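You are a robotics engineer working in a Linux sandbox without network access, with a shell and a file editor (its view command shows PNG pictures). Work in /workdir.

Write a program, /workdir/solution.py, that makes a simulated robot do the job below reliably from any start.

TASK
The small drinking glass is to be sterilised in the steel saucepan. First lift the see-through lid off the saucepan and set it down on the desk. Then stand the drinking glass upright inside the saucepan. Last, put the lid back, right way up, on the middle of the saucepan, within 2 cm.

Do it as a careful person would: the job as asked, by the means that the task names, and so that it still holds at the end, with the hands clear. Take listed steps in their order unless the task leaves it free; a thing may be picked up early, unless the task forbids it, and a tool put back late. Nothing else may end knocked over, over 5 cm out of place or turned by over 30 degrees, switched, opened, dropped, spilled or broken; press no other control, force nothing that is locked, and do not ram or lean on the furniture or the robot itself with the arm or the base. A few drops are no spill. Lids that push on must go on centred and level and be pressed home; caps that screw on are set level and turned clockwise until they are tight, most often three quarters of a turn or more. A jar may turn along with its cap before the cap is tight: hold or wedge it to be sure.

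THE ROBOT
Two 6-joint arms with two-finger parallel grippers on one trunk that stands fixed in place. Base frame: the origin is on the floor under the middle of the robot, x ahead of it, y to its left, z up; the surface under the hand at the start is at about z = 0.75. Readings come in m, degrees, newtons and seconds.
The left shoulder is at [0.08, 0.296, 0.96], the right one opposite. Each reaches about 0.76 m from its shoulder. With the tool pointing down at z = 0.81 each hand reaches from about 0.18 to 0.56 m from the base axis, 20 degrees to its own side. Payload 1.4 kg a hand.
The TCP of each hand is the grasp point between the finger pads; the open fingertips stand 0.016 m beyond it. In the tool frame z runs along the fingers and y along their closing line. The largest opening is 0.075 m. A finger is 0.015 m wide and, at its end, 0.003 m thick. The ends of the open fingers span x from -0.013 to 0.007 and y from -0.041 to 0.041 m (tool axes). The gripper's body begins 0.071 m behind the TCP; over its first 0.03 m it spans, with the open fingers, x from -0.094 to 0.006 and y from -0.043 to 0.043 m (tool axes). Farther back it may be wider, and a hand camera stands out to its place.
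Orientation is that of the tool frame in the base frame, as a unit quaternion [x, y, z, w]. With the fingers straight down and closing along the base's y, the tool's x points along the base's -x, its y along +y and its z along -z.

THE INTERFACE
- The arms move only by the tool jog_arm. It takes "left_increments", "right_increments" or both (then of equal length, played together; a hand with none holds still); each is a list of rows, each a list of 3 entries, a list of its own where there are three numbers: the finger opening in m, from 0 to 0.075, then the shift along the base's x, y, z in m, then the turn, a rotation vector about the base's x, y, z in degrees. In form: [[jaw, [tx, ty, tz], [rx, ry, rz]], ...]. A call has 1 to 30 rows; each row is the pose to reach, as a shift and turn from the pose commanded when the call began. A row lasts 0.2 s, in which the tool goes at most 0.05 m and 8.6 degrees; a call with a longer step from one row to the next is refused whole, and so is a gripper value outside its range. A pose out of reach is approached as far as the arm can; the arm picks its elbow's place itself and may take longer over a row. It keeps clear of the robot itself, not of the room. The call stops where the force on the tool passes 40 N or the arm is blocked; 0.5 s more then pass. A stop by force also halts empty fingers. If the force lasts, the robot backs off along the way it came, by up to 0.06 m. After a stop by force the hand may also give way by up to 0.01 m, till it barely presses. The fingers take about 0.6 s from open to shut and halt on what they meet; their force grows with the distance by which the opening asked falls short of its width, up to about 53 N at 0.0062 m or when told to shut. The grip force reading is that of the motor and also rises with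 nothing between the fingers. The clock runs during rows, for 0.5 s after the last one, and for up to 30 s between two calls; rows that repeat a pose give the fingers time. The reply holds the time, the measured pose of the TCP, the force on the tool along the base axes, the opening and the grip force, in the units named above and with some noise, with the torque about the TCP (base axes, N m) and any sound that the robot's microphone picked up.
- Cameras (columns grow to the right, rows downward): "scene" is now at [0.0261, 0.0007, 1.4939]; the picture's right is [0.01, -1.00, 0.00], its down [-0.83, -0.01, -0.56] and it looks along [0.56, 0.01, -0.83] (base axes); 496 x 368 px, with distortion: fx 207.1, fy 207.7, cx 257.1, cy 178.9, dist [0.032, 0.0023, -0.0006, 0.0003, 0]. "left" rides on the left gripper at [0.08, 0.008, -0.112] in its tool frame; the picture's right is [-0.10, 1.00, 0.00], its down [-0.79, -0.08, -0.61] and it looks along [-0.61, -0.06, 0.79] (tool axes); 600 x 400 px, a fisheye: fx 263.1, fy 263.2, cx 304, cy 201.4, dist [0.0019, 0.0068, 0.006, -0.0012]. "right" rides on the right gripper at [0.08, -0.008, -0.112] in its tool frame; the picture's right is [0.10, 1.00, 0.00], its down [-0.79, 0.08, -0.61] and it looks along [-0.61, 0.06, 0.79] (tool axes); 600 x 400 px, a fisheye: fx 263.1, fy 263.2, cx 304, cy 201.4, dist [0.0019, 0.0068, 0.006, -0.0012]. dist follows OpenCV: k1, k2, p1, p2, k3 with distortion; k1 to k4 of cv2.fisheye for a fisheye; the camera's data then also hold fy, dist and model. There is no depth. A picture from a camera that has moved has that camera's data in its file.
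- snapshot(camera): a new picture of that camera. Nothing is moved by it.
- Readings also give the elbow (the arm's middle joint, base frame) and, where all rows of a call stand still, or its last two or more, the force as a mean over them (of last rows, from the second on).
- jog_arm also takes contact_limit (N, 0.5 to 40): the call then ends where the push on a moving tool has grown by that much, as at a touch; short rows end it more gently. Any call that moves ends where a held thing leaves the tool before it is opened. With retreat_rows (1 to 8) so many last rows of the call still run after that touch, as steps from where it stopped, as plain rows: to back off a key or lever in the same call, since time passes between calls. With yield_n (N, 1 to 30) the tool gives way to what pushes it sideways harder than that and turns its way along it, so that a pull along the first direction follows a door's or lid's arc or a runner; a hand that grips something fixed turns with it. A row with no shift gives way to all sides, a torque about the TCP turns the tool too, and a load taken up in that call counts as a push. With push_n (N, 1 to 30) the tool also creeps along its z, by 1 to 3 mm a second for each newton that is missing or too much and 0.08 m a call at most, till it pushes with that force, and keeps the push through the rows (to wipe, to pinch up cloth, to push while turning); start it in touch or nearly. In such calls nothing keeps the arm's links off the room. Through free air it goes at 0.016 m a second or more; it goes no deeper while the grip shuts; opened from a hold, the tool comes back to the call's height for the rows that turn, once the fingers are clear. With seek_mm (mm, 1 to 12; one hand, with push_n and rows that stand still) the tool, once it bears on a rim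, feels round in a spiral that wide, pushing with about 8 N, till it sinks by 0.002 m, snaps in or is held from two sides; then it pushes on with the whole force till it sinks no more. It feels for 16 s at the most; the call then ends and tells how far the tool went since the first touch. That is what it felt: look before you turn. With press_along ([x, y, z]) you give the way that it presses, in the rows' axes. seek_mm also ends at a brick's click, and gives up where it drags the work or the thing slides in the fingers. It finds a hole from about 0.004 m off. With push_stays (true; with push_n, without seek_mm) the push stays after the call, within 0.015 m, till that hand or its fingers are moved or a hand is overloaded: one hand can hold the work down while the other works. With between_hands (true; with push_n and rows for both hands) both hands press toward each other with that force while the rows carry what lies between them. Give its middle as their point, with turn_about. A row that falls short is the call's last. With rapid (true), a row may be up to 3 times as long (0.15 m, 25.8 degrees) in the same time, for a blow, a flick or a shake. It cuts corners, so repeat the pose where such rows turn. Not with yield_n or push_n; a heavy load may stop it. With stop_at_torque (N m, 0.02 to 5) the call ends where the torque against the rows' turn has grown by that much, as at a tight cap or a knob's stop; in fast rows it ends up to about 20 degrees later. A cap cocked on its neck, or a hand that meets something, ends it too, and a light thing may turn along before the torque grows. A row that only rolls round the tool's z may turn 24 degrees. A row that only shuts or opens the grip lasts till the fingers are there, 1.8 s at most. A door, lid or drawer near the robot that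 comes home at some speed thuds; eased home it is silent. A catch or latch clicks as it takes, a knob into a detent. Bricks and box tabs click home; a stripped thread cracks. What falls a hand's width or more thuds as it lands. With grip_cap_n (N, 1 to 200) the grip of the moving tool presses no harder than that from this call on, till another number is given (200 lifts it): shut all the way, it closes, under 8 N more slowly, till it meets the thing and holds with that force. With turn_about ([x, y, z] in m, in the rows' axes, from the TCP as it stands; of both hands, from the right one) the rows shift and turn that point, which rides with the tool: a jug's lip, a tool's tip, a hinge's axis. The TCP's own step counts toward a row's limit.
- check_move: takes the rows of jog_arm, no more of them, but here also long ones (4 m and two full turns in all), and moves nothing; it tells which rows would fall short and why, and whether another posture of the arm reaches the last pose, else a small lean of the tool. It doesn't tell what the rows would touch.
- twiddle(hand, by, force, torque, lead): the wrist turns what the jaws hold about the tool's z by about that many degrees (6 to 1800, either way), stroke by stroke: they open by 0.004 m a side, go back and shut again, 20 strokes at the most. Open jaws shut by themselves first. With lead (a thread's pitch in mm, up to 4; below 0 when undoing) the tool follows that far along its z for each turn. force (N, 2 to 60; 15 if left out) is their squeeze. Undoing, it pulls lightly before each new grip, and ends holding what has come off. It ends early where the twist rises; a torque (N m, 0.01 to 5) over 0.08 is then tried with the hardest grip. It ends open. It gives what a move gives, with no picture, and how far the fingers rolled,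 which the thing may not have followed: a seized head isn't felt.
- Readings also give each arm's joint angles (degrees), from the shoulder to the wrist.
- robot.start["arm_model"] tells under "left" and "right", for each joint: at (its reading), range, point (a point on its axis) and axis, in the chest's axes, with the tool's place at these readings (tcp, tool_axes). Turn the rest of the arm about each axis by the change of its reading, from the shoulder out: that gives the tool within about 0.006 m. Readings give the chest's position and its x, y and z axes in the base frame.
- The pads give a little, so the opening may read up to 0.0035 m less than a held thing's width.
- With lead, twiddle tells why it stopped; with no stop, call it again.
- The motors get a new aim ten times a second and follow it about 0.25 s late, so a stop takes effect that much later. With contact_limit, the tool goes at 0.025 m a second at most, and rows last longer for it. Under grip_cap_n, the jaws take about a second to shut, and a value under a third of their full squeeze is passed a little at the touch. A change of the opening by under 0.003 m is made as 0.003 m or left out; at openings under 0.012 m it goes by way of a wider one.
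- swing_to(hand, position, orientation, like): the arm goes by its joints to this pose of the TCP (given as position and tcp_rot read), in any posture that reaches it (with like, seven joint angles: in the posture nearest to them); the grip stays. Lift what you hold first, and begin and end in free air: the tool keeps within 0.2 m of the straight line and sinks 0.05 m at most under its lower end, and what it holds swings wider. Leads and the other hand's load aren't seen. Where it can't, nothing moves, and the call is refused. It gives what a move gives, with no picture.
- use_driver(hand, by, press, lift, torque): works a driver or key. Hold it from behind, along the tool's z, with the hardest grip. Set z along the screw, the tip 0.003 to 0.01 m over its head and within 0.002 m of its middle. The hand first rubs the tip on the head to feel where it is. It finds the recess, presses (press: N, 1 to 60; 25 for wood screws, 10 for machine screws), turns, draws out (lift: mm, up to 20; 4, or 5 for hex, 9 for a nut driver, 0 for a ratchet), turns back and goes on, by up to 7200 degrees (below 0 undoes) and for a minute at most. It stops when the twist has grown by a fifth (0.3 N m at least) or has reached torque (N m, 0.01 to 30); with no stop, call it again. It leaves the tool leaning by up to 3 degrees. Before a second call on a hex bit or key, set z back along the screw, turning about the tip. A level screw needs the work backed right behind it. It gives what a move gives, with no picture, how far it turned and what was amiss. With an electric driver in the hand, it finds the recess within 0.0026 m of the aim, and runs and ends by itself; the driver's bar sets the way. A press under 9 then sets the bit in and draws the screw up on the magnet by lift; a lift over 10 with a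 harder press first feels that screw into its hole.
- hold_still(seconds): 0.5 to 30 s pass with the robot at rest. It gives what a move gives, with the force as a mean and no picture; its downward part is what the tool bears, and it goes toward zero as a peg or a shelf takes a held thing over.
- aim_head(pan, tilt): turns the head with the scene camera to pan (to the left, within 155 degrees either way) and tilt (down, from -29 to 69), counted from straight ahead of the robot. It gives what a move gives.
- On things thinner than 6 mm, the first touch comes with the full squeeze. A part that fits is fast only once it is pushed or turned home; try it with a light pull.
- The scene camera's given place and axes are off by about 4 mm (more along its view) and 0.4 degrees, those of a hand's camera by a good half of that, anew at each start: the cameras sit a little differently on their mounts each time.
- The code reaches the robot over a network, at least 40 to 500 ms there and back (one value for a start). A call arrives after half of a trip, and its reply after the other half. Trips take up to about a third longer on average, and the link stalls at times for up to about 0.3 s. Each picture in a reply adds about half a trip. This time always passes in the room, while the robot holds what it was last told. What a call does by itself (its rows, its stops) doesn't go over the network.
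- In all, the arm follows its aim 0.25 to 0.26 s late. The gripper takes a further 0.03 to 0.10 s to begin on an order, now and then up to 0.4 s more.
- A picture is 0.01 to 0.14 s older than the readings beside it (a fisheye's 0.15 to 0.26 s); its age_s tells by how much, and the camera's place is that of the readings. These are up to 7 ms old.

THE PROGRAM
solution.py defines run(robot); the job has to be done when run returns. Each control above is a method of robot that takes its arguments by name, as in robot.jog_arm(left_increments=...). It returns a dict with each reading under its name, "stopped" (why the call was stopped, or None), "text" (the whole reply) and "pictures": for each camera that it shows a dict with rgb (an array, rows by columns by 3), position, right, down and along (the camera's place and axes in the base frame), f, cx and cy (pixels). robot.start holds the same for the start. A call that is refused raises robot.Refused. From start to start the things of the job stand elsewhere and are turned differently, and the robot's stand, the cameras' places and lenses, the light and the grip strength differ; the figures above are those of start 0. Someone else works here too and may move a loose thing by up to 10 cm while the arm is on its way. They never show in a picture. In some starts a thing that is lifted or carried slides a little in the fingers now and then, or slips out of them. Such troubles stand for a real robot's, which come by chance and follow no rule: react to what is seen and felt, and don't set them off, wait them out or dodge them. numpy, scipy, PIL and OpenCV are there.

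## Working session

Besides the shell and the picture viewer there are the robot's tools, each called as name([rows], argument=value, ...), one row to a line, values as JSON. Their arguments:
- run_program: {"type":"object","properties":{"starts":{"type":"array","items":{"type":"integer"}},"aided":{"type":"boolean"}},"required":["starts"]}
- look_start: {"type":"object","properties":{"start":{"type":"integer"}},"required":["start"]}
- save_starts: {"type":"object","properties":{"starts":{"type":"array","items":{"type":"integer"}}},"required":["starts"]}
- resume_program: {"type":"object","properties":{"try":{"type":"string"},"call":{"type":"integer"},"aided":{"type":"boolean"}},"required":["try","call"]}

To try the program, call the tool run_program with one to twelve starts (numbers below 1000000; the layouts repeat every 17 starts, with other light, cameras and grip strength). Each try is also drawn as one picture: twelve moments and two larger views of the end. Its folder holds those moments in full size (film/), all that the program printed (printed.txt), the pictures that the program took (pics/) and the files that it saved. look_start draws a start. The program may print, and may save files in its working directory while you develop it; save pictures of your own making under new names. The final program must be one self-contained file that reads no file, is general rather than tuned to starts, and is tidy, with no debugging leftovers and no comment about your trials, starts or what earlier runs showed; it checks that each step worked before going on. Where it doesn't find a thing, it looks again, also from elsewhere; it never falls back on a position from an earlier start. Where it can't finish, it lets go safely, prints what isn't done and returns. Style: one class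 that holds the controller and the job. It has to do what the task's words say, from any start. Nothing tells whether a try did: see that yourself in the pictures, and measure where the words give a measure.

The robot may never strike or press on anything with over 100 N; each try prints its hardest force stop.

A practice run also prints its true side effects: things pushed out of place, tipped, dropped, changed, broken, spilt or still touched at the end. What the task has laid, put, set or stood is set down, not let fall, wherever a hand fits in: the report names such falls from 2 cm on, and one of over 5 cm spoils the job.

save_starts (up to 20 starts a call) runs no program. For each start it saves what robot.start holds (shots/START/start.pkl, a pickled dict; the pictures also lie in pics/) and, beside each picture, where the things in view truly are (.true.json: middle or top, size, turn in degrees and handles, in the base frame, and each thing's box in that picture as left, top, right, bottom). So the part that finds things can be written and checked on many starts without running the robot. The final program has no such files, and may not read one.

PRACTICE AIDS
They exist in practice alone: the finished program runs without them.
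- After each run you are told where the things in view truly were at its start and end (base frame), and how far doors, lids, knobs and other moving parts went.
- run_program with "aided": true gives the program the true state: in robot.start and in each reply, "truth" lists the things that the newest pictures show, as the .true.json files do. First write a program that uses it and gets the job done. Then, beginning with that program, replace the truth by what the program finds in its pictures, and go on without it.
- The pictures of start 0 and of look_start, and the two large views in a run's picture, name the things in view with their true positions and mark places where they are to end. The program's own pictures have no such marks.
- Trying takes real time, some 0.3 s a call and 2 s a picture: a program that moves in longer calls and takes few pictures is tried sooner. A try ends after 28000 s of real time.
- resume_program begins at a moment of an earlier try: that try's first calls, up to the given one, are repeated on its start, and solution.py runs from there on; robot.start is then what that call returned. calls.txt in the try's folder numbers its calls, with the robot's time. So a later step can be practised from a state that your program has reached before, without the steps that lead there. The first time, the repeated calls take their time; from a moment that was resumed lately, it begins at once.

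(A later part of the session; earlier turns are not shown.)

```bash
cd /workdir && sed -n 330,700p dev/core.py
```

```text
def shows_steel(view, rim):
    """Whether there is bright steel within a wide rim, rather than the desk."""
    return brighter(view, rim, 0.05, 0.125) > 0.8


def shows_lid_band(view, rim):
    """Whether a wide rim is the lid's broad band, rather than the saucepan's thin lip."""
    return brighter(view, fit_rim(view, PAN, rim, spans=(4, 3, 2, 1.5), tilt=0.02).centre, 0.082, 0.066) > 0.17


def find_pan(view):
    rims = rims_from_afar(view, PAN, DESK_MIDDLE + PAN.height * UP, DESK_REACH)
    return next((rim for rim in rims if shows_steel(view, rim)), None)


def find_lid(view, pan):
    """The lid on the desk, or else on the saucepan, where it may lie askew."""
    for rim in rims_from_afar(view, LID, DESK_MIDDLE + LID.height * UP, DESK_REACH):
        if apart(rim, pan) > 0.15 and not shows_steel(view, rim):
            return rim
    rims = [pan + LID_SEAT * UP] + rims_from_afar(view, LID, pan + LID_SEAT * UP, 0.08, share=0.5)
    return next((rim for rim in rims if shows_lid_band(view, rim)), None)


def find_glass(view, pan, lid):
    """The upright glass on the desk, or else in the open saucepan."""
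    for rim in rims_from_afar(view, GLASS, DESK_MIDDLE + GLASS.height * UP, DESK_REACH, count=16):
        if apart(rim, [pan, lid]).min() > 0.1 and shows_desk(view, circle(rim, UP, 0.04)).mean() > 0.5:
            return rim
    if apart(lid, pan) < 0.1:
        return None
    return next(iter(rims_from_afar(view, GLASS, at_height(pan, DESK_Z + PAN_FLOOR + GLASS.height), 0.05)), None)


def find_handle(view, pan):
    """The way in which a bright bar stands out from the saucepan."""
    ways = circle(np.zeros(3), UP, 1.0, 180)
    stations = at_height(pan, DESK_Z + 0.085) + np.linspace(0.115, 0.24, 20)[:, None, None] * ways
    middle, *flanks = [sample(view.white, project(view, stations + side * np.cross(ways, UP)))
                       for side in (0.0, -0.025, 0.025)]
    return ways[np.clip(middle - np.mean(flanks, 0), -1.0, 1.0).mean(0).argmax()]


class GlassIntoSaucepan:
    """Controller and job.  A step that finds something amiss raises RuntimeError;
    the robot then draws back, looks again and goes on from what it sees."""

    def __init__(self, robot):
        self.robot = robot
        self.state = dict(robot.start)
        chest = np.array(self.state["chest position"])
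        self.arms = {hand: make_arm(self.state["arm_model"][hand], chest) for hand in HANDS}
        self.trim = {hand: Rotation.identity() for hand in HANDS}   # read turn = true turn * trim
        self.lag = {hand: np.zeros(6) for hand in HANDS}            # of the joints, beyond what is foreseen
        self.aim = {hand: self.reading(hand) for hand in HANDS}     # the pose commanded
        self.opening = {hand: OPEN for hand in HANDS}
        self.held = None
        self.pan = self.handle = self.lid = self.glass = self.desk = None
        self.lid_touched = self.glass_in = self.lid_back = False
        self.stance_in_use, self.failed_stances = None, []

    # ----- moving -----

    def send(self, control, **arguments):
        reply = getattr(self.robot, control)(**arguments)
        self.state.update(reply)
        return reply

    def reading(self, hand):
        return np.array(self.state[hand + "_position"]), Rotation.from_quat(self.state[hand + "_tcp_rot"])

    def pose(self, hand):
        position, turn = self.reading(hand)
        return position, turn * self.trim[hand].inv()

    def jog(self, hand, positions, turns, **options):
        """Command a row of poses."""
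        shifts, spins = positions - self.aim[hand][0], (turns * self.aim[hand][1].inv()).as_rotvec(degrees=True)
        rows = [[self.opening[hand], shift, spin] for shift, spin in zip(shifts.tolist(), spins.tolist())]
        reply = self.send("jog_arm", **{hand + "_increments": rows + rows[-1:]}, **options)
        cut_short = reply["stopped"] or "out of reach" in reply["text"]
        self.aim[hand] = self.reading(hand) if cut_short else (positions[-1], turns[-1])
        if self.holds(hand) and not self.is_gripping(hand, self.held.thing):
            lost, self.held = self.held.thing, None
            raise RuntimeError(f"the {lost.name} has left the fingers")
        if reply["stopped"]:
            raise RuntimeError(f"the {hand} arm was stopped: {reply['stopped']}")

    def holds(self, hand):
        return self.held is not None and self.held.hand == hand

    def glide(self, hand, position, turn, speed, borne=False):
        """Go along a straight line, each joint's command ahead by its friction and its sag under the load.

        Returns the angles by which the joints fall short in the end.
        """
        arm, (start, facing) = self.arms[hand], self.pose(hand)
        shift, spin = position - start, (turn * facing.inv()).as_rotvec()
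        count = np.clip(np.ceil(1.5 * max(np.linalg.norm(shift) / (0.2 * speed), np.linalg.norm(spin) / 0.09)), 2, 29)
        shares = (1 - np.cos(np.linspace(0.0, np.pi, int(count) + 1)))[:, None] / 2
        turns = Rotation.from_rotvec(shares * spin) * facing * self.trim[hand]
        path, _ = joint_angles(arm, start + shares * shift, turns)
        ways = np.clip(np.diff(path, axis=0) / np.diff(shares, axis=0) / np.radians(0.15), -1.0, 1.0)
        weight = self.held.thing.weight if self.holds(hand) and not borne else 0.0
        lead = FRICTION * ways + GIVE * weight * tool_poses(arm, path[1:])[2][..., 2] + self.lag[hand]
        self.jog(hand, *tool_poses(arm, np.clip(path[1:] + lead, *arm.limits.T))[:2])
        reached, facing = self.reading(hand)
        return path[-1] - joint_angles(arm, reached[None], facing)[0][0]

    def move(self, hand, position, turn, speed=0.15, within=0.015):
        """Go to a pose through free air, and learn the joints' lag till the hand is that close to it."""
        for _ in range(5):
            short = self.glide(hand, position, turn, speed)
            reached, facing = self.pose(hand)
            miss = np.linalg.norm(position - reached)
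            arrived = miss < within and (turn * facing.inv()).magnitude() < 0.012 + 2 * within
            self.lag[hand] = np.clip(self.lag[hand] + (0.25 if arrived else 0.6) * short, -0.04, 0.04)
            if arrived:
                return
        if miss > within + 0.01:
            raise RuntimeError(f"the {hand} hand stays {100 * miss:.0f} cm short of its place")

    def set_fingers(self, hand, opening, squeeze=200):
        self.opening[hand] = opening
        position, turn = self.aim[hand]
        self.jog(hand, np.array([position] * 5), Rotation.concatenate([turn] * 5), grip_cap_n=squeeze)

    def is_gripping(self, hand, thing):
        return abs(self.state[hand + "_gripper_width"] - thing.width) < 0.25 * thing.width

    def rise(self, hand):
        """Bring a hand straight up out of the work, and then to travel height."""
        position, turn = self.pose(hand)
        lift = min(0.05, TRAVEL_Z - 0.03 - position[2])
        if lift > 0.01:
            self.move(hand, stand_off(position, turn, 0.1 * lift, lift), turn, speed=0.06)
        if lift > -0.02:
            self.move(hand, at_height(stand_off(position, turn, 0.035, 0.0), TRAVEL_Z), turn, speed=0.1)

    def park(self, hand):
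        """Take an empty hand out of the head camera's view of the desk."""
        side = np.sign(self.arms[hand].base[1])
        place = at_height(self.arms[hand].base + [0.23, 0.08 * side, 0.0], DESK_Z + 0.35)
        if np.linalg.norm(self.pose(hand)[0] - place) > 0.02:
            self.rise(hand)
            self.opening[hand] = OPEN
            self.move(hand, place, tool_turn(18.0 * side, 45.0))

    # ----- planning -----

    def bearing(self, hand, point):
        way = point - self.arms[hand].base
        return np.degrees(np.arctan2(way[1], way[0]))

    def obstacles(self, but):
        """What stands in the work space, as upright tubes, but for one thing."""
        tubes = [(*self.pan[:2], PAN_BORE, 0.09, DESK_Z + 0.097)]
        tubes += [(*(self.pan + reach * self.handle)[:2], -1.0, 0.015, DESK_Z + 0.1)
                  for reach in np.linspace(0.1, HANDLE_REACH, 12)]
        if but is not LID:
            tubes += [(*self.lid[:2], -1.0, radius, self.lid[2] + up) for radius, up in ((0.09, 0.015), (0.02, 0.045))]
        if but is not GLASS and not self.glass_in:
            tubes.append((*self.glass[:2], -1.0, 0.03, self.glass[2]))
        return tubes

    def room_on_desk(self, thing):
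        """Spots on the desk, with the gap that a thing there would leave to the others and to any clutter."""
        spots = level_grid(DESK_MIDDLE, 0.7, 0.005)
        own = self.lid if thing is LID else self.glass
        bare = shows_desk(self.desk, spots) | (apart(spots, own) < thing.radius + 0.02)
        to_clutter = 0.005 * cv2.distanceTransform(bare.astype(np.uint8), cv2.DIST_L2, 5)[::2, ::2].ravel()
        spots = spots[::2, ::2].reshape(-1, 3)
        to_others = clearance(spots[:, None], self.obstacles(but=thing)) * (apart(spots, self.pan) > PAN.radius)
        return spots, to_others - thing.radius, to_clutter - thing.radius

    def stance(self, hand, lean, point, ways, obstacles, opening=OPEN):
        """The best heading for a hand of this lean at a point, and its cost.

        ways are the places (back, up) from the point that the hand has to reach as well.
        """
        arm, turns = self.arms[hand], tool_turn(self.bearing(hand, point) + SWINGS, lean)
        places = np.array([stand_off(point, turns, back, up) for back, up in ((0.0, 0.0), *ways)])
        angles, miss = joint_angles(arm, places.reshape(-1, 3), Rotation.concatenate([turns] * len(places)))
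        room = np.degrees(np.minimum(angles - arm.limits[:, 0], arm.limits[:, 1] - angles).min(1))
        strain = ((np.maximum(0.0, 20 - room) / 12) ** 2 + (np.maximum(0.0, 58 - np.degrees(angles[:, 2])) / 14) ** 2
                  + 100 * (miss > 0.002)).reshape(len(places), -1).max(0)
        outline = places[:, :, None] + hand_points(opening) @ turns.as_matrix().transpose(0, 2, 1)
        gap = np.minimum(clearance(outline, obstacles), outline[..., 2].min(-1) - DESK_Z).min(0)
        cost = (((lean - 24) / 18) ** 2 + (SWINGS / 40) ** 2 + strain
                + (np.maximum(0.0, 0.025 - gap) / 0.008) ** 2 + 100 * (gap < -0.004))
        for failed in self.failed_stances:
            if failed.hand == hand and apart(failed.point, point) < 0.02:
                cost += 0.8 * (np.abs(SWINGS - failed.swing) < 10)
        best = cost.argmin()
        return Record(hand=hand, lean=lean, swing=SWINGS[best], point=point, turn=turns[best], cost=cost[best])

    def stance_at(self, hand, lean, thing, rim):
        """For taking the lid or the glass, or for setting it down, with its rim at this place."""
        point = rim + thing.grip * UP
        ways = (thing.hover, (0.0, 0.03), (0.04, TRAVEL_Z - point[2]))
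        return self.stance(hand, lean, point, ways, self.obstacles(but=thing))

    def stance_in_pan(self, hand, lean):
        """For standing the glass in the saucepan, in its middle or a little beyond or short of it."""
        outward = unit(at_height(self.pan - self.arms[hand].base, 0.0))
        middle = at_height(self.pan, DESK_Z + PAN_FLOOR + GLASS.height + GLASS.grip)
        options = []
        for beyond in (0.0, 0.01, -0.01, 0.02):
            option = self.stance(hand, lean, middle + beyond * outward, ((0.008, 0.05), (0.03, 0.11)),
                                 self.obstacles(but=GLASS), opening=0.066)
            option.cost += 40 * abs(beyond)
            options.append(option)
        return min(options, key=lambda option: option.cost)

    def stance_aside(self, hand, lean, thing):
        """For setting the lid or the glass down on a bare part of the desk."""
        spots, to_others, to_clutter = self.room_on_desk(thing)
        cost = ((np.maximum(0.0, 0.09 - to_others) / 0.03) ** 2 + (np.maximum(0.0, 0.06 - to_clutter) / 0.02) ** 2
                + ((apart(spots, self.arms[hand].base) - 0.34) / 0.1) ** 2 + 3 * apart(spots, self.pan)
                + 300 * (np.minimum(to_others, to_clutter) < 0.015))
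        if thing is LID and not self.glass_in:
            cost += (np.maximum(0.0, 0.27 - apart(spots, self.glass)) / 0.05) ** 2
        options = []
        for _ in range(3):
            best = cost.argmin()
            options.append(self.stance_at(hand, lean, thing, spots[best] + thing.height * UP))
            options[-1].cost += cost[best] / 3
            cost[apart(spots, spots[best]) < 0.07] = np.inf
        return min(options, key=lambda option: option.cost)

    def stance_to_put(self, hand, lean, thing):
        """For putting a thing where the job wants it next."""
        if thing is GLASS:
            return self.stance_in_pan(hand, lean)
        if self.glass_in:
            return self.stance_at(hand, lean, LID, self.pan + LID_SEAT * UP)
        return self.stance_aside(hand, lean, LID)

    def stance_to_take(self, thing, rim):
        """The hand and lean that serve best both for taking a thing and for putting it down."""
        takes = [self.stance_at(hand, lean, thing, rim) for hand in HANDS for lean in LEANS]
        return min(takes, key=lambda take: take.cost + (
            self.stance_to_put(take.hand, take.lean, thing).cost if take.cost < 100 else 1000))

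    def adopt(self, stance):
        if stance.cost >= 100:
            raise RuntimeError(f"the {stance.hand} hand has no clear way to {stance.point.round(2)}")
        self.stance_in_use = stance
        return stance

    # ----- seeing -----

    def look(self, camera):
        view = make_view(self.send("snapshot", camera=camera)["pictures"][camera])
        if camera in HANDS:
            position, turn = self.pose(camera)
            mend = turn * self.reading(camera)[1].inv()
            view.position, view.turn = position + mend.apply(view.position - position), mend * view.turn
            for side in (-1, 1):
                hide(view, position + turn.apply(finger_points(self.state[camera + "_gripper_width"], side)))
            hide(view, position + turn.apply([[x, y, z] for x in (-0.09, 0.01) for y in (-0.06, 0.0, 0.06)
                                              for z in (-0.068, -0.1)]))
        return view

    def level_by(self, hand, rim):
        """Learn the hand's true tilt from a rim that lies level, and mend the rim's place by it."""
        position, turn = self.pose(hand)
        mend = turn_between(rim.normal, UP)
        self.trim[hand] = (mend * turn).inv() * self.reading(hand)[1]
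        rim.centre, rim.normal = position + mend.apply(rim.centre - position), UP

    def sight(self, hand, thing, guess, leeway, level=False):
        """Find a thing with a hand's camera, level by it if asked, and make sure it is still where it was."""
        rim = find_rim(self.look(hand), thing, guess, 0.13)
        if rim is None:
            raise RuntimeError(f"the {hand} camera does not find the {thing.name}")
        if level:
            self.level_by(hand, rim)
        if apart(rim.centre, guess) > leeway:
            raise RuntimeError(f"the {thing.name} is {100 * apart(rim.centre, guess):.0f} cm from where it was seen")
        return rim

    def sight_held(self, view):
        """Find the held thing's rim and keep how it sits in the fingers."""
        position, turn = self.pose(self.held.hand)
        known = Record(centre=position + turn.apply(self.held.centre), normal=turn.apply(self.held.normal))
        rim = find_rim(view, self.held.thing, known.centre, 0.015, rise=0.012, support=0.4) or known
        self.held.centre, self.held.normal = turn.inv().apply([rim.centre - position, rim.normal])
        return rim

    def sight_pan_past_held(self, leeway):
        """Find the held thing and the saucepan in one picture."""
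        view = self.look(self.held.hand)
        own = self.sight_held(view)
        if self.held.thing is LID:
            band = np.array([circle(own.centre + up * own.normal, own.normal, radius, 48)
                             for radius, up in ((0.09, 0.0), (0.078, 0.007), (0.078, -LID.height))])
            for index in range(48):
                hide(view, band[:, [index - 1, index]].reshape(-1, 3), margin=3)
            knob = [circle(own.centre + up * own.normal, own.normal, LID.width / 2) for up in (0.016, 0.045)]
            hide(view, np.concatenate(knob))
        pan = find_rim(view, PAN, self.pan, 0.13)
        if pan is None:
            raise RuntimeError(f"the {self.held.hand} camera does not find the saucepan")
        self.level_by(self.held.hand, pan)
        moved, self.pan = apart(pan.centre, self.pan), pan.centre
        if moved > leeway:
            raise RuntimeError(f"the saucepan is {100 * moved:.0f} cm from where it was seen")

    def read_desk(self, view):
        """Find saucepan, lid and glass in a picture of the whole desk; tell whether all are found."""
        pan = find_pan(view)
        lid = None if pan is None else find_lid(view, pan)
        if lid is None:
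            return False
        if not self.glass_in:
            glass = find_glass(view, pan, lid)
            if glass is None:
                return False
            self.glass, self.glass_in = glass, apart(glass, pan) < PAN_BORE
        self.desk, self.pan, self.handle, self.lid = view, pan, find_handle(view, pan), lid
        return True

    def is_covered(self):
        return apart(self.lid, self.pan) < 0.1

    def survey(self):
        """Look over the desk with the head, and then with each hand, till all is found."""
        for hand in HANDS:
            self.park(hand)
        for pan, tilt in HEAD_AIMS:
            self.send("aim_head", pan=pan, tilt=tilt)
            if self.read_desk(self.look("scene")):
                return
        for hand in HANDS:
            lookout = np.array([0.3, 0.4 * self.arms[hand].base[1], DESK_Z + 0.35])
            self.move(hand, lookout, tool_turn(0.5 * self.bearing(hand, DESK_MIDDLE), 15.0))
            found = self.read_desk(self.look(hand))
            self.park(hand)
            if found:
                return
        raise RuntimeError("the saucepan, the lid and the upright glass are not all found")

    # ----- handling -----

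    def pick(self, thing, rim_centre):
        """Grasp a thing under the eye of the hand's camera and lift it clear."""
        stance = self.adopt(self.stance_to_take(thing, rim_centre))
        hand, turn = stance.hand, stance.turn
        may_lie_askew = self.lid_touched and self.is_covered()
        hover = stand_off(stance.point, turn, *thing.hover)
        if hover[2] < TRAVEL_Z - 0.01:
            self.move(hand, at_height(hover, TRAVEL_Z), turn)
        self.move(hand, hover, turn)
        rim = self.sight(hand, thing, rim_centre, 0.04, level=not may_lie_askew)
        self.move(hand, stand_off(grasp_point(thing, rim), turn, *NEAR), turn, speed=0.06, within=0.005)
        rim = self.sight(hand, thing, rim.centre, 0.02, level=not may_lie_askew)
        for _ in range(3):
            self.move(hand, stand_off(grasp_point(thing, rim), turn, 0.002, 0.0), turn, speed=0.04, within=0.002)
            position, facing = self.pose(hand)
            if looks_into(position + facing.apply(EYE) - 0.005 * UP, rim):
                rim = self.sight(hand, thing, rim.centre, 0.015)
            if np.linalg.norm(stand_off(grasp_point(thing, rim), turn, 0.002, 0.0) - position) < 0.004:
                break
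        else:
            raise RuntimeError(f"the fingers do not come to rest round the {thing.name}")
        self.lid_touched = True
        self.set_fingers(hand, 0.0, thing.squeeze)
        if not self.is_gripping(hand, thing):
            raise RuntimeError(f"the fingers have missed the {thing.name}")
        centre, normal = facing.inv().apply([rim.centre - position, rim.normal])
```

```bash
cd /workdir && sed -n '700,$p' dev/core.py
```

```text
        centre, normal = facing.inv().apply([rim.centre - position, rim.normal])
        self.held = Record(hand=hand, thing=thing, taken=stance, centre=centre, normal=normal, setbacks=0)
        self.move(hand, position + 0.026 * UP, turn, speed=0.025, within=0.006)
        self.sight_held(self.look(hand))
        if apart(rim_centre, self.pan) > 0.1:
            self.slide_clear(rim_centre)

    def slide_clear(self, place):
        """Take the held thing, still low over its place, out from beside the saucepan or under its handle."""
        spots, to_others, to_clutter = self.room_on_desk(self.held.thing)
        if to_others[apart(spots, place).argmin()] < 0.03:
            cost = (apart(spots, place) + 5 * np.maximum(0.0, 0.04 - to_others) + 0.5 * np.maximum(0.0, -to_clutter)
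                    + (apart(spots, place) > 0.12))
            position, turn = self.pose(self.held.hand)
            self.move(self.held.hand, position + at_height(spots[cost.argmin()] - place, 0.0), turn, speed=0.04)

    def holding_pose(self, rim_centre, turn):
        """The hand's pose, close to this turn, that holds the thing level with its rim there."""
        turn = turn_between(turn.apply(self.held.normal), UP) * turn
        return rim_centre - turn.apply(self.held.centre), turn

    def carry(self, stance, back):
        """Take the held thing over all that stands on the desk, to above a stance and back from it."""
        self.rise(stance.hand)
        self.move(stance.hand, at_height(stand_off(stance.point, stance.turn, back, 0.0), TRAVEL_Z), stance.turn,
                  speed=0.12, within=0.008)

    def set_down(self, rim_centre, turn, opening=OPEN):
        """Lower the held thing till it is borne, take its weight off the arm, let go and draw back."""
        hand, thing = self.held.hand, self.held.thing
        self.move(hand, *self.holding_pose(rim_centre + 0.02 * UP, turn), speed=0.04, within=0.003)
        for _ in range(3):
            self.sight_held(self.look(hand))
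            position, turn = self.holding_pose(rim_centre, turn)
            if apart(position, self.pose(hand)[0]) < 0.003:
                break
            self.move(hand, position + 0.02 * UP, turn, speed=0.03, within=0.002)
        for height in np.arange(0.008, -0.03, -0.005):
            self.glide(hand, position + height * UP, turn, 0.02)
            if height < 0 and self.pose(hand)[0][2] - (position[2] + height) > 0.005:
                break
        else:
            raise RuntimeError(f"nothing bears the {thing.name}")
        position, turn = self.pose(hand)
        self.glide(hand, position - 0.002 * UP, turn, 0.003, borne=True)
        self.held = None
        self.set_fingers(hand, opening)
        self.move(hand, stand_off(position, turn, 0.006, 0.045), turn, speed=0.05)
        self.move(hand, stand_off(position, turn, *thing.hover), turn, speed=0.08)

    def put_at(self, stance):
        spot = stance.point - self.held.thing.grip * UP
        self.carry(stance, 0.0)
        self.move(stance.hand, *self.holding_pose(spot + 0.04 * UP, stance.turn), speed=0.08)
        self.set_down(spot, stance.turn)

    # ----- the job -----

    def set_aside(self):
        """Set the held thing down on the desk."""
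        self.put_at(self.adopt(self.stance_aside(self.held.hand, self.held.taken.lean, self.held.thing)))

    def put_back(self):
        """Set the held thing down where it was taken from."""
        self.put_at(self.held.taken)

    def stand_glass(self):
        """Stand the held glass in the open saucepan."""
        hand = self.held.hand
        put = self.adopt(self.stance_in_pan(hand, self.held.taken.lean))
        offset = at_height(put.point - self.pan, PAN_FLOOR + GLASS.height - PAN.height)
        self.carry(put, 0.06)
        self.sight_pan_past_held(0.04)
        for back, up, within in ((0.03, 0.11, 0.006), (0.01, 0.05, 0.004)):
            rim = stand_off(self.pan + offset, put.turn, back, up)
            self.move(hand, *self.holding_pose(rim, put.turn), speed=0.06, within=within)
            self.sight_pan_past_held(0.02)
        self.set_down(self.pan + offset, put.turn, opening=0.069)
        glass = find_rim(self.look(hand), GLASS, self.pan + offset, 0.055, rise=0.012)
        if glass is None or angle(glass.normal, UP) > 12:
            raise RuntimeError("the glass is not seen upright in the saucepan")
        self.glass_in = True

    def seat_lid(self):
        """Put the held lid on the middle of the saucepan."""
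        hand = self.held.hand
        put = self.adopt(self.stance_to_put(hand, self.held.taken.lean, LID))
        self.carry(put, 0.07)
        self.sight_pan_past_held(0.04)
        short_of_pan = stand_off(self.pan, put.turn, 0.035, 0.045)
        self.move(hand, *self.holding_pose(short_of_pan, put.turn), speed=0.04, within=0.003)
        self.sight_pan_past_held(0.02)
        self.move(hand, *self.holding_pose(self.pan + 0.032 * UP, put.turn), speed=0.03, within=0.003)
        self.set_down(self.pan + LID_SEAT * UP, put.turn)
        lid = self.sight(hand, LID, self.pan + LID_SEAT * UP, 0.015)
        if angle(lid.normal, UP) > 4:
            raise RuntimeError("the lid lies askew on the saucepan")
        self.lid_back = True

    def draw_back(self):
        """After a setback: open the fingers that hold nothing and raise both hands."""
        for hand in HANDS:
            if not self.holds(hand) and self.opening[hand] < GLASS.width:
                self.set_fingers(hand, 0.069)
            self.rise(hand)

    def advance(self):
        """Do the next step of the job; tell whether all is done."""
        self.draw_back()
        if not self.held:
            self.survey()
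            self.lid_back = self.lid_back and self.is_covered()
            if self.lid_back:
                return True
            if self.glass_in or self.is_covered():
                self.pick(LID, self.lid)
            else:
                self.pick(GLASS, self.glass)
        if self.held.setbacks > 1 or (self.held.thing is LID and not self.glass_in):
            self.set_aside()
        elif self.held.thing is GLASS:
            self.stand_glass()
        else:
            self.seat_lid()
        return False

    def attempt(self, step):
        """Do a step, and bear in mind what went wrong in it."""
        self.stance_in_use = None
        try:
            return step()
        except (RuntimeError, self.robot.Refused) as setback:
            print(f"Setback: {setback}.")
            if self.stance_in_use:
                self.failed_stances.append(self.stance_in_use)
            if self.held:
                self.held.setbacks += 1
            return False

    def give_up(self):
        """Set down what is held, take the hands away and tell what is left undone."""
        for step in (self.set_aside, self.put_back, self.put_back):
            self.attempt(self.draw_back)
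            if self.held:
                self.attempt(step)
        for hand in HANDS:
            if not self.holds(hand):
                self.attempt(lambda: self.park(hand))
        if self.lid_back:
            print("Not done: the last look over the desk has not borne out that the lid is back on.")
        elif self.glass_in:
            print("Not done: the glass stands in the saucepan, but the lid is not back on.")
        else:
            print("Not done: the glass does not stand in the saucepan, and the lid is not put back over it.")

    def run(self):
        for _ in range(ROUNDS):
            if self.attempt(self.advance):
                print("Done: the glass stands in the saucepan and the lid is back on.")
                return
        self.give_up()


def run(robot):
    GlassIntoSaucepan(robot).run()
```

```bash
cd /workdir && ls runs | tail -30 && cat dev/tail.py && cat dev/t16.py && cat dev/t5.py && cat dev/sum.py
```

```text
014_start12
014_start13
014_start16
014_start4
014_start6
014_start7
015_start40
015_start41
015_start42
015_start43
015_start44
015_start45
015_start46
015_start47
015_start48
015_start49
015_start50
015_start51
016_start52
016_start53
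016_start54
016_start55
016_start56
016_start57
016_start58
016_start59
016_start60
016_start61
016_start62
016_start63


# ---------------- development logging ----------------
import pickle, sys, time, traceback
np.set_printoptions(precision=4, suppress=True, linewidth=200)
LOG = []; MOVES = []
_out = open('log.txt', 'w')
def say(*a): print(*a, file=_out, flush=True)
_print = print
def print(*a, **k):
    _print(*a, **k)
    if not k: _print(*a, file=_out, flush=True)
_find_rim = find_rim
def find_rim(view, thing, guess, reach, rise=0.024, **k):
    r = _find_rim(view, thing, guess, reach, rise, **k)
    LOG[-1].setdefault('finds', []).append(dict(thing=thing.name, guess=guess.copy(), reach=reach, rise=rise, usable=np.packbits(view.usable > .5),
        vp=view.position.copy(), vq=view.turn.as_quat(), res=r and dict(vars(r))))
    say('    find', thing.name, 'None' if r is None else f'{r.centre} d={((r.centre-guess)*1000).round(1)} n={np.degrees(r.normal[:2]).round(1)} share {r.share:.2f} sup {r.support:.2f}')
    return r
class Dev(GlassIntoSaucepan):
    ncall = 0
    def send(self, control, **a):
        self.ncall += 1
        r = super().send(control, **a)
        if r['stopped'] or 'out of reach' in r['text'] or 'sound' in r['text']:
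            print('  !!', self.ncall, r['stopped'], [l[:150] for l in r['text'].split('\n') if 'reach' in l or 'sound' in l])
        return r
    def joints(self, hand, p, t): return joint_angles(self.arms[hand], p[None], t)[0][0]
    def glide(self, hand, position, turn, speed, **k):
        q0 = self.joints(hand, *self.reading(hand)); sag = self.lag[hand].copy()
        try: return super().glide(hand, position, turn, speed, **k)
        finally:
            p, t = self.pose(hand); q1 = self.joints(hand, *self.reading(hand)); qc = self.joints(hand, *self.aim[hand])
            who = [f.name for f in traceback.extract_stack()[-3:-1]]
            MOVES.append(dict(hand=hand, q0=q0, q1=q1, qc=qc, sag=sag, held=self.held and self.held.thing.name, who=who, speed=speed, arm=vars(self.arms[hand])))
            say(f'   #{self.ncall} {who[0][:8]}/{who[1][:8]} {hand[0]} at {p} err {((p-position)*1000).round(1)} {(t*turn.inv()).as_rotvec(degrees=True).round(1)} sag {np.degrees(sag[:4]).round(1)} el {np.degrees(q1[2]):.0f} F {self.state[hand+"_contact_force"]} w {self.state[hand+"_gripper_width"]}')
    def set_fingers(self, hand, opening, squeeze=200):
        super().set_fingers(hand, opening, squeeze)
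        say(f'  fingers#{self.ncall}', opening, self.state[hand+'_gripper_width'], self.state[hand+'_gripper_force'], self.reading(hand)[0])
    def look(self, camera):
        v = super().look(camera)
        names = [f.name for f in traceback.extract_stack()[:-1]]
        tag = '/'.join([n for n in names[max(i for i, n in enumerate(names) if n == 'run') + 1:] if n != 'advance'][:2])
        tr = {x['name']: x for x in self.state.get('truth') or [] if 'centre' in x}
        LOG.append(dict(tag=tag, cam=camera, call=self.ncall, pic=self.state['pictures'][camera], truth=tr, trim={h: self.trim[h].as_quat() for h in HANDS},
                        held=self.held and (self.held.thing.name, self.held.centre, self.held.normal),
                        st={k: x for k, x in self.state.items() if k not in ('pictures', 'text', 'arm_model', 'truth')}))
        say(f'  LOOK {len(LOG)-1} #{self.ncall} t={self.state["time_s"]}', tag, camera, [(n[-5:], x['centre'], x['tilt']) for n, x in tr.items() if 'sauce' in n or 'glass' in n])
        return v
    def read_desk(self, view):
        r = super().read_desk(view)
        say('  desk', r, 'pan', self.pan, 'handle', None if self.handle is None else np.degrees(np.arctan2(self.handle[1], self.handle[0])).round(), 'lid', self.lid, 'glass', self.glass)
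        return r
    def adopt(self, s):
        say('PLAN', s.hand, s.lean, int(s.swing), s.point.round(3).tolist(), round(float(s.cost), 1))
        return super().adopt(s)
def run(robot):
    try: Dev(robot).run()
    finally:
        pickle.dump(LOG, open('log.pkl', 'wb')); pickle.dump(MOVES, open('moves.pkl', 'wb'))
import sys,pickle;sys.path.insert(0,'dev')
from core import *
np.set_printoptions(precision=3,suppress=True,linewidth=220)
def views(d):
    for i,e in enumerate(pickle.load(open('runs/'+d+'/log.pkl','rb'))):
        for f in e.get('finds',[]):
            v=make_view(e['pic']);v.position=f['vp'];v.turn=Rotation.from_quat(f['vq'])
            v.usable=np.unpackbits(f['usable'])[:v.usable.size].reshape(v.usable.shape).astype(np.float32)
            yield i,e,f,v
if __name__=='__main__':
  for d in ('014_start1','014_start7','014_start6','016_start61'):
    n=0
    for i,e,f,v in views(d):
        T=e['truth']
        if f['thing']!='lid' or e['held'] or 'saucepan lid' not in T or T['saucepan lid']['centre'][2]<.868: continue
        n+=1
        if n>5: break
        g=f['guess'];st=[g]+rim_candidates(v,LID,g,.13,np.arange(-.024,.0241,.006),8)
        fits=[fit_rim(v,LID,s) for s in st];seen=[];out=[]
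        for x in sorted(fits,key=lambda x:-x.share*x.support):
            if x.support<.5 or any(np.linalg.norm(x.centre-s)<.004 for s in seen): continue
            seen.append(x.centre)
            k=sample(v.white,project(v,circle(x.centre+.042*x.normal,x.normal,.014))).mean()
            b=np.median(sample(v.white,project(v,circle(x.centre+.003*x.normal,x.normal,.084))))
            out.append(f'{x.share*x.support:.2f} off{1000*apart(x.centre,T["saucepan lid"]["centre"]):.0f} g{1000*apart(x.centre,g):.0f} t{angle(x.normal,UP):.0f} k{k:.2f} b{b:.2f}')
        print(d,i,T['saucepan lid']['tilt'],' | '.join(out[:4]))
import sys,pickle,time,glob;sys.path.insert(0,'dev')
from core import *
np.set_printoptions(precision=3,suppress=True,linewidth=200)
f=lambda x:f'{x.hand[0]} {x.lean} {int(x.swing)} {x.point[:2].round(2)} {x.cost:.1f}'
for d in sorted(glob.glob('runs/005*')+glob.glob('runs/006*start29')+glob.glob('runs/006*start3?')):
    n=int(d.split('start')[1])%17
    if len(sys.argv)>1 and str(n) not in sys.argv: continue
    e=pickle.load(open(d+'/log.pkl','rb'))[0]
    c=GlassIntoSaucepan(Record(start=pickle.load(open(f'shots/{n}/start.pkl','rb'))));t=time.time()
    ok=c.read_desk(make_view(e['pic']));out=[]
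    a=c.stance_to_take(LID,c.lid);b=c.stance_to_put(a.hand,a.lean,LID);c.lid=b.point-LID.grip*UP;out+=[a,b]
    a=c.stance_to_take(GLASS,c.glass);b=c.stance_to_put(a.hand,a.lean,GLASS);c.glass=None;c.glass_in=True;out+=[a,b]
    a=c.stance_to_take(LID,c.lid);b=c.stance_to_put(a.hand,a.lean,LID);out+=[a,b]
    print(n,ok,' | '.join(map(f,out)),round(time.time()-t,1))
import sys,glob,pickle,numpy as np
for d in sorted(glob.glob('runs/'+sys.argv[1]+'_*')):
    try: log=pickle.load(open(d+'/log.pkl','rb'))
    except Exception: print(d,'no log');continue
    T0,T=log[0]['truth'],log[-1]['truth']
    def pan(T):
        y=np.radians(T['saucepan']['yaw']);return np.array(T['saucepan']['centre'])-0.083*np.array([np.cos(y),np.sin(y),0])
    p=pan(T);L,G=T.get('saucepan lid'),T.get('small glass')
    pr=[l.strip()[:70] for l in open(d+'/printed.txt') if not l.startswith('Done')]
    print(d[5:],'t',round(log[-1]['st']['time_s']),'pan',round(1000*np.linalg.norm(p-pan(T0))),T['saucepan']['yaw']-T0['saucepan']['yaw'],
      'lid',L and (round(1000*np.linalg.norm((L['centre']-p)[:2])),L['centre'][2],L['tilt']),'glass',G and (round(1000*np.linalg.norm((G['centre']-p)[:2])),G['centre'][2],G['tilt']),pr)
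```

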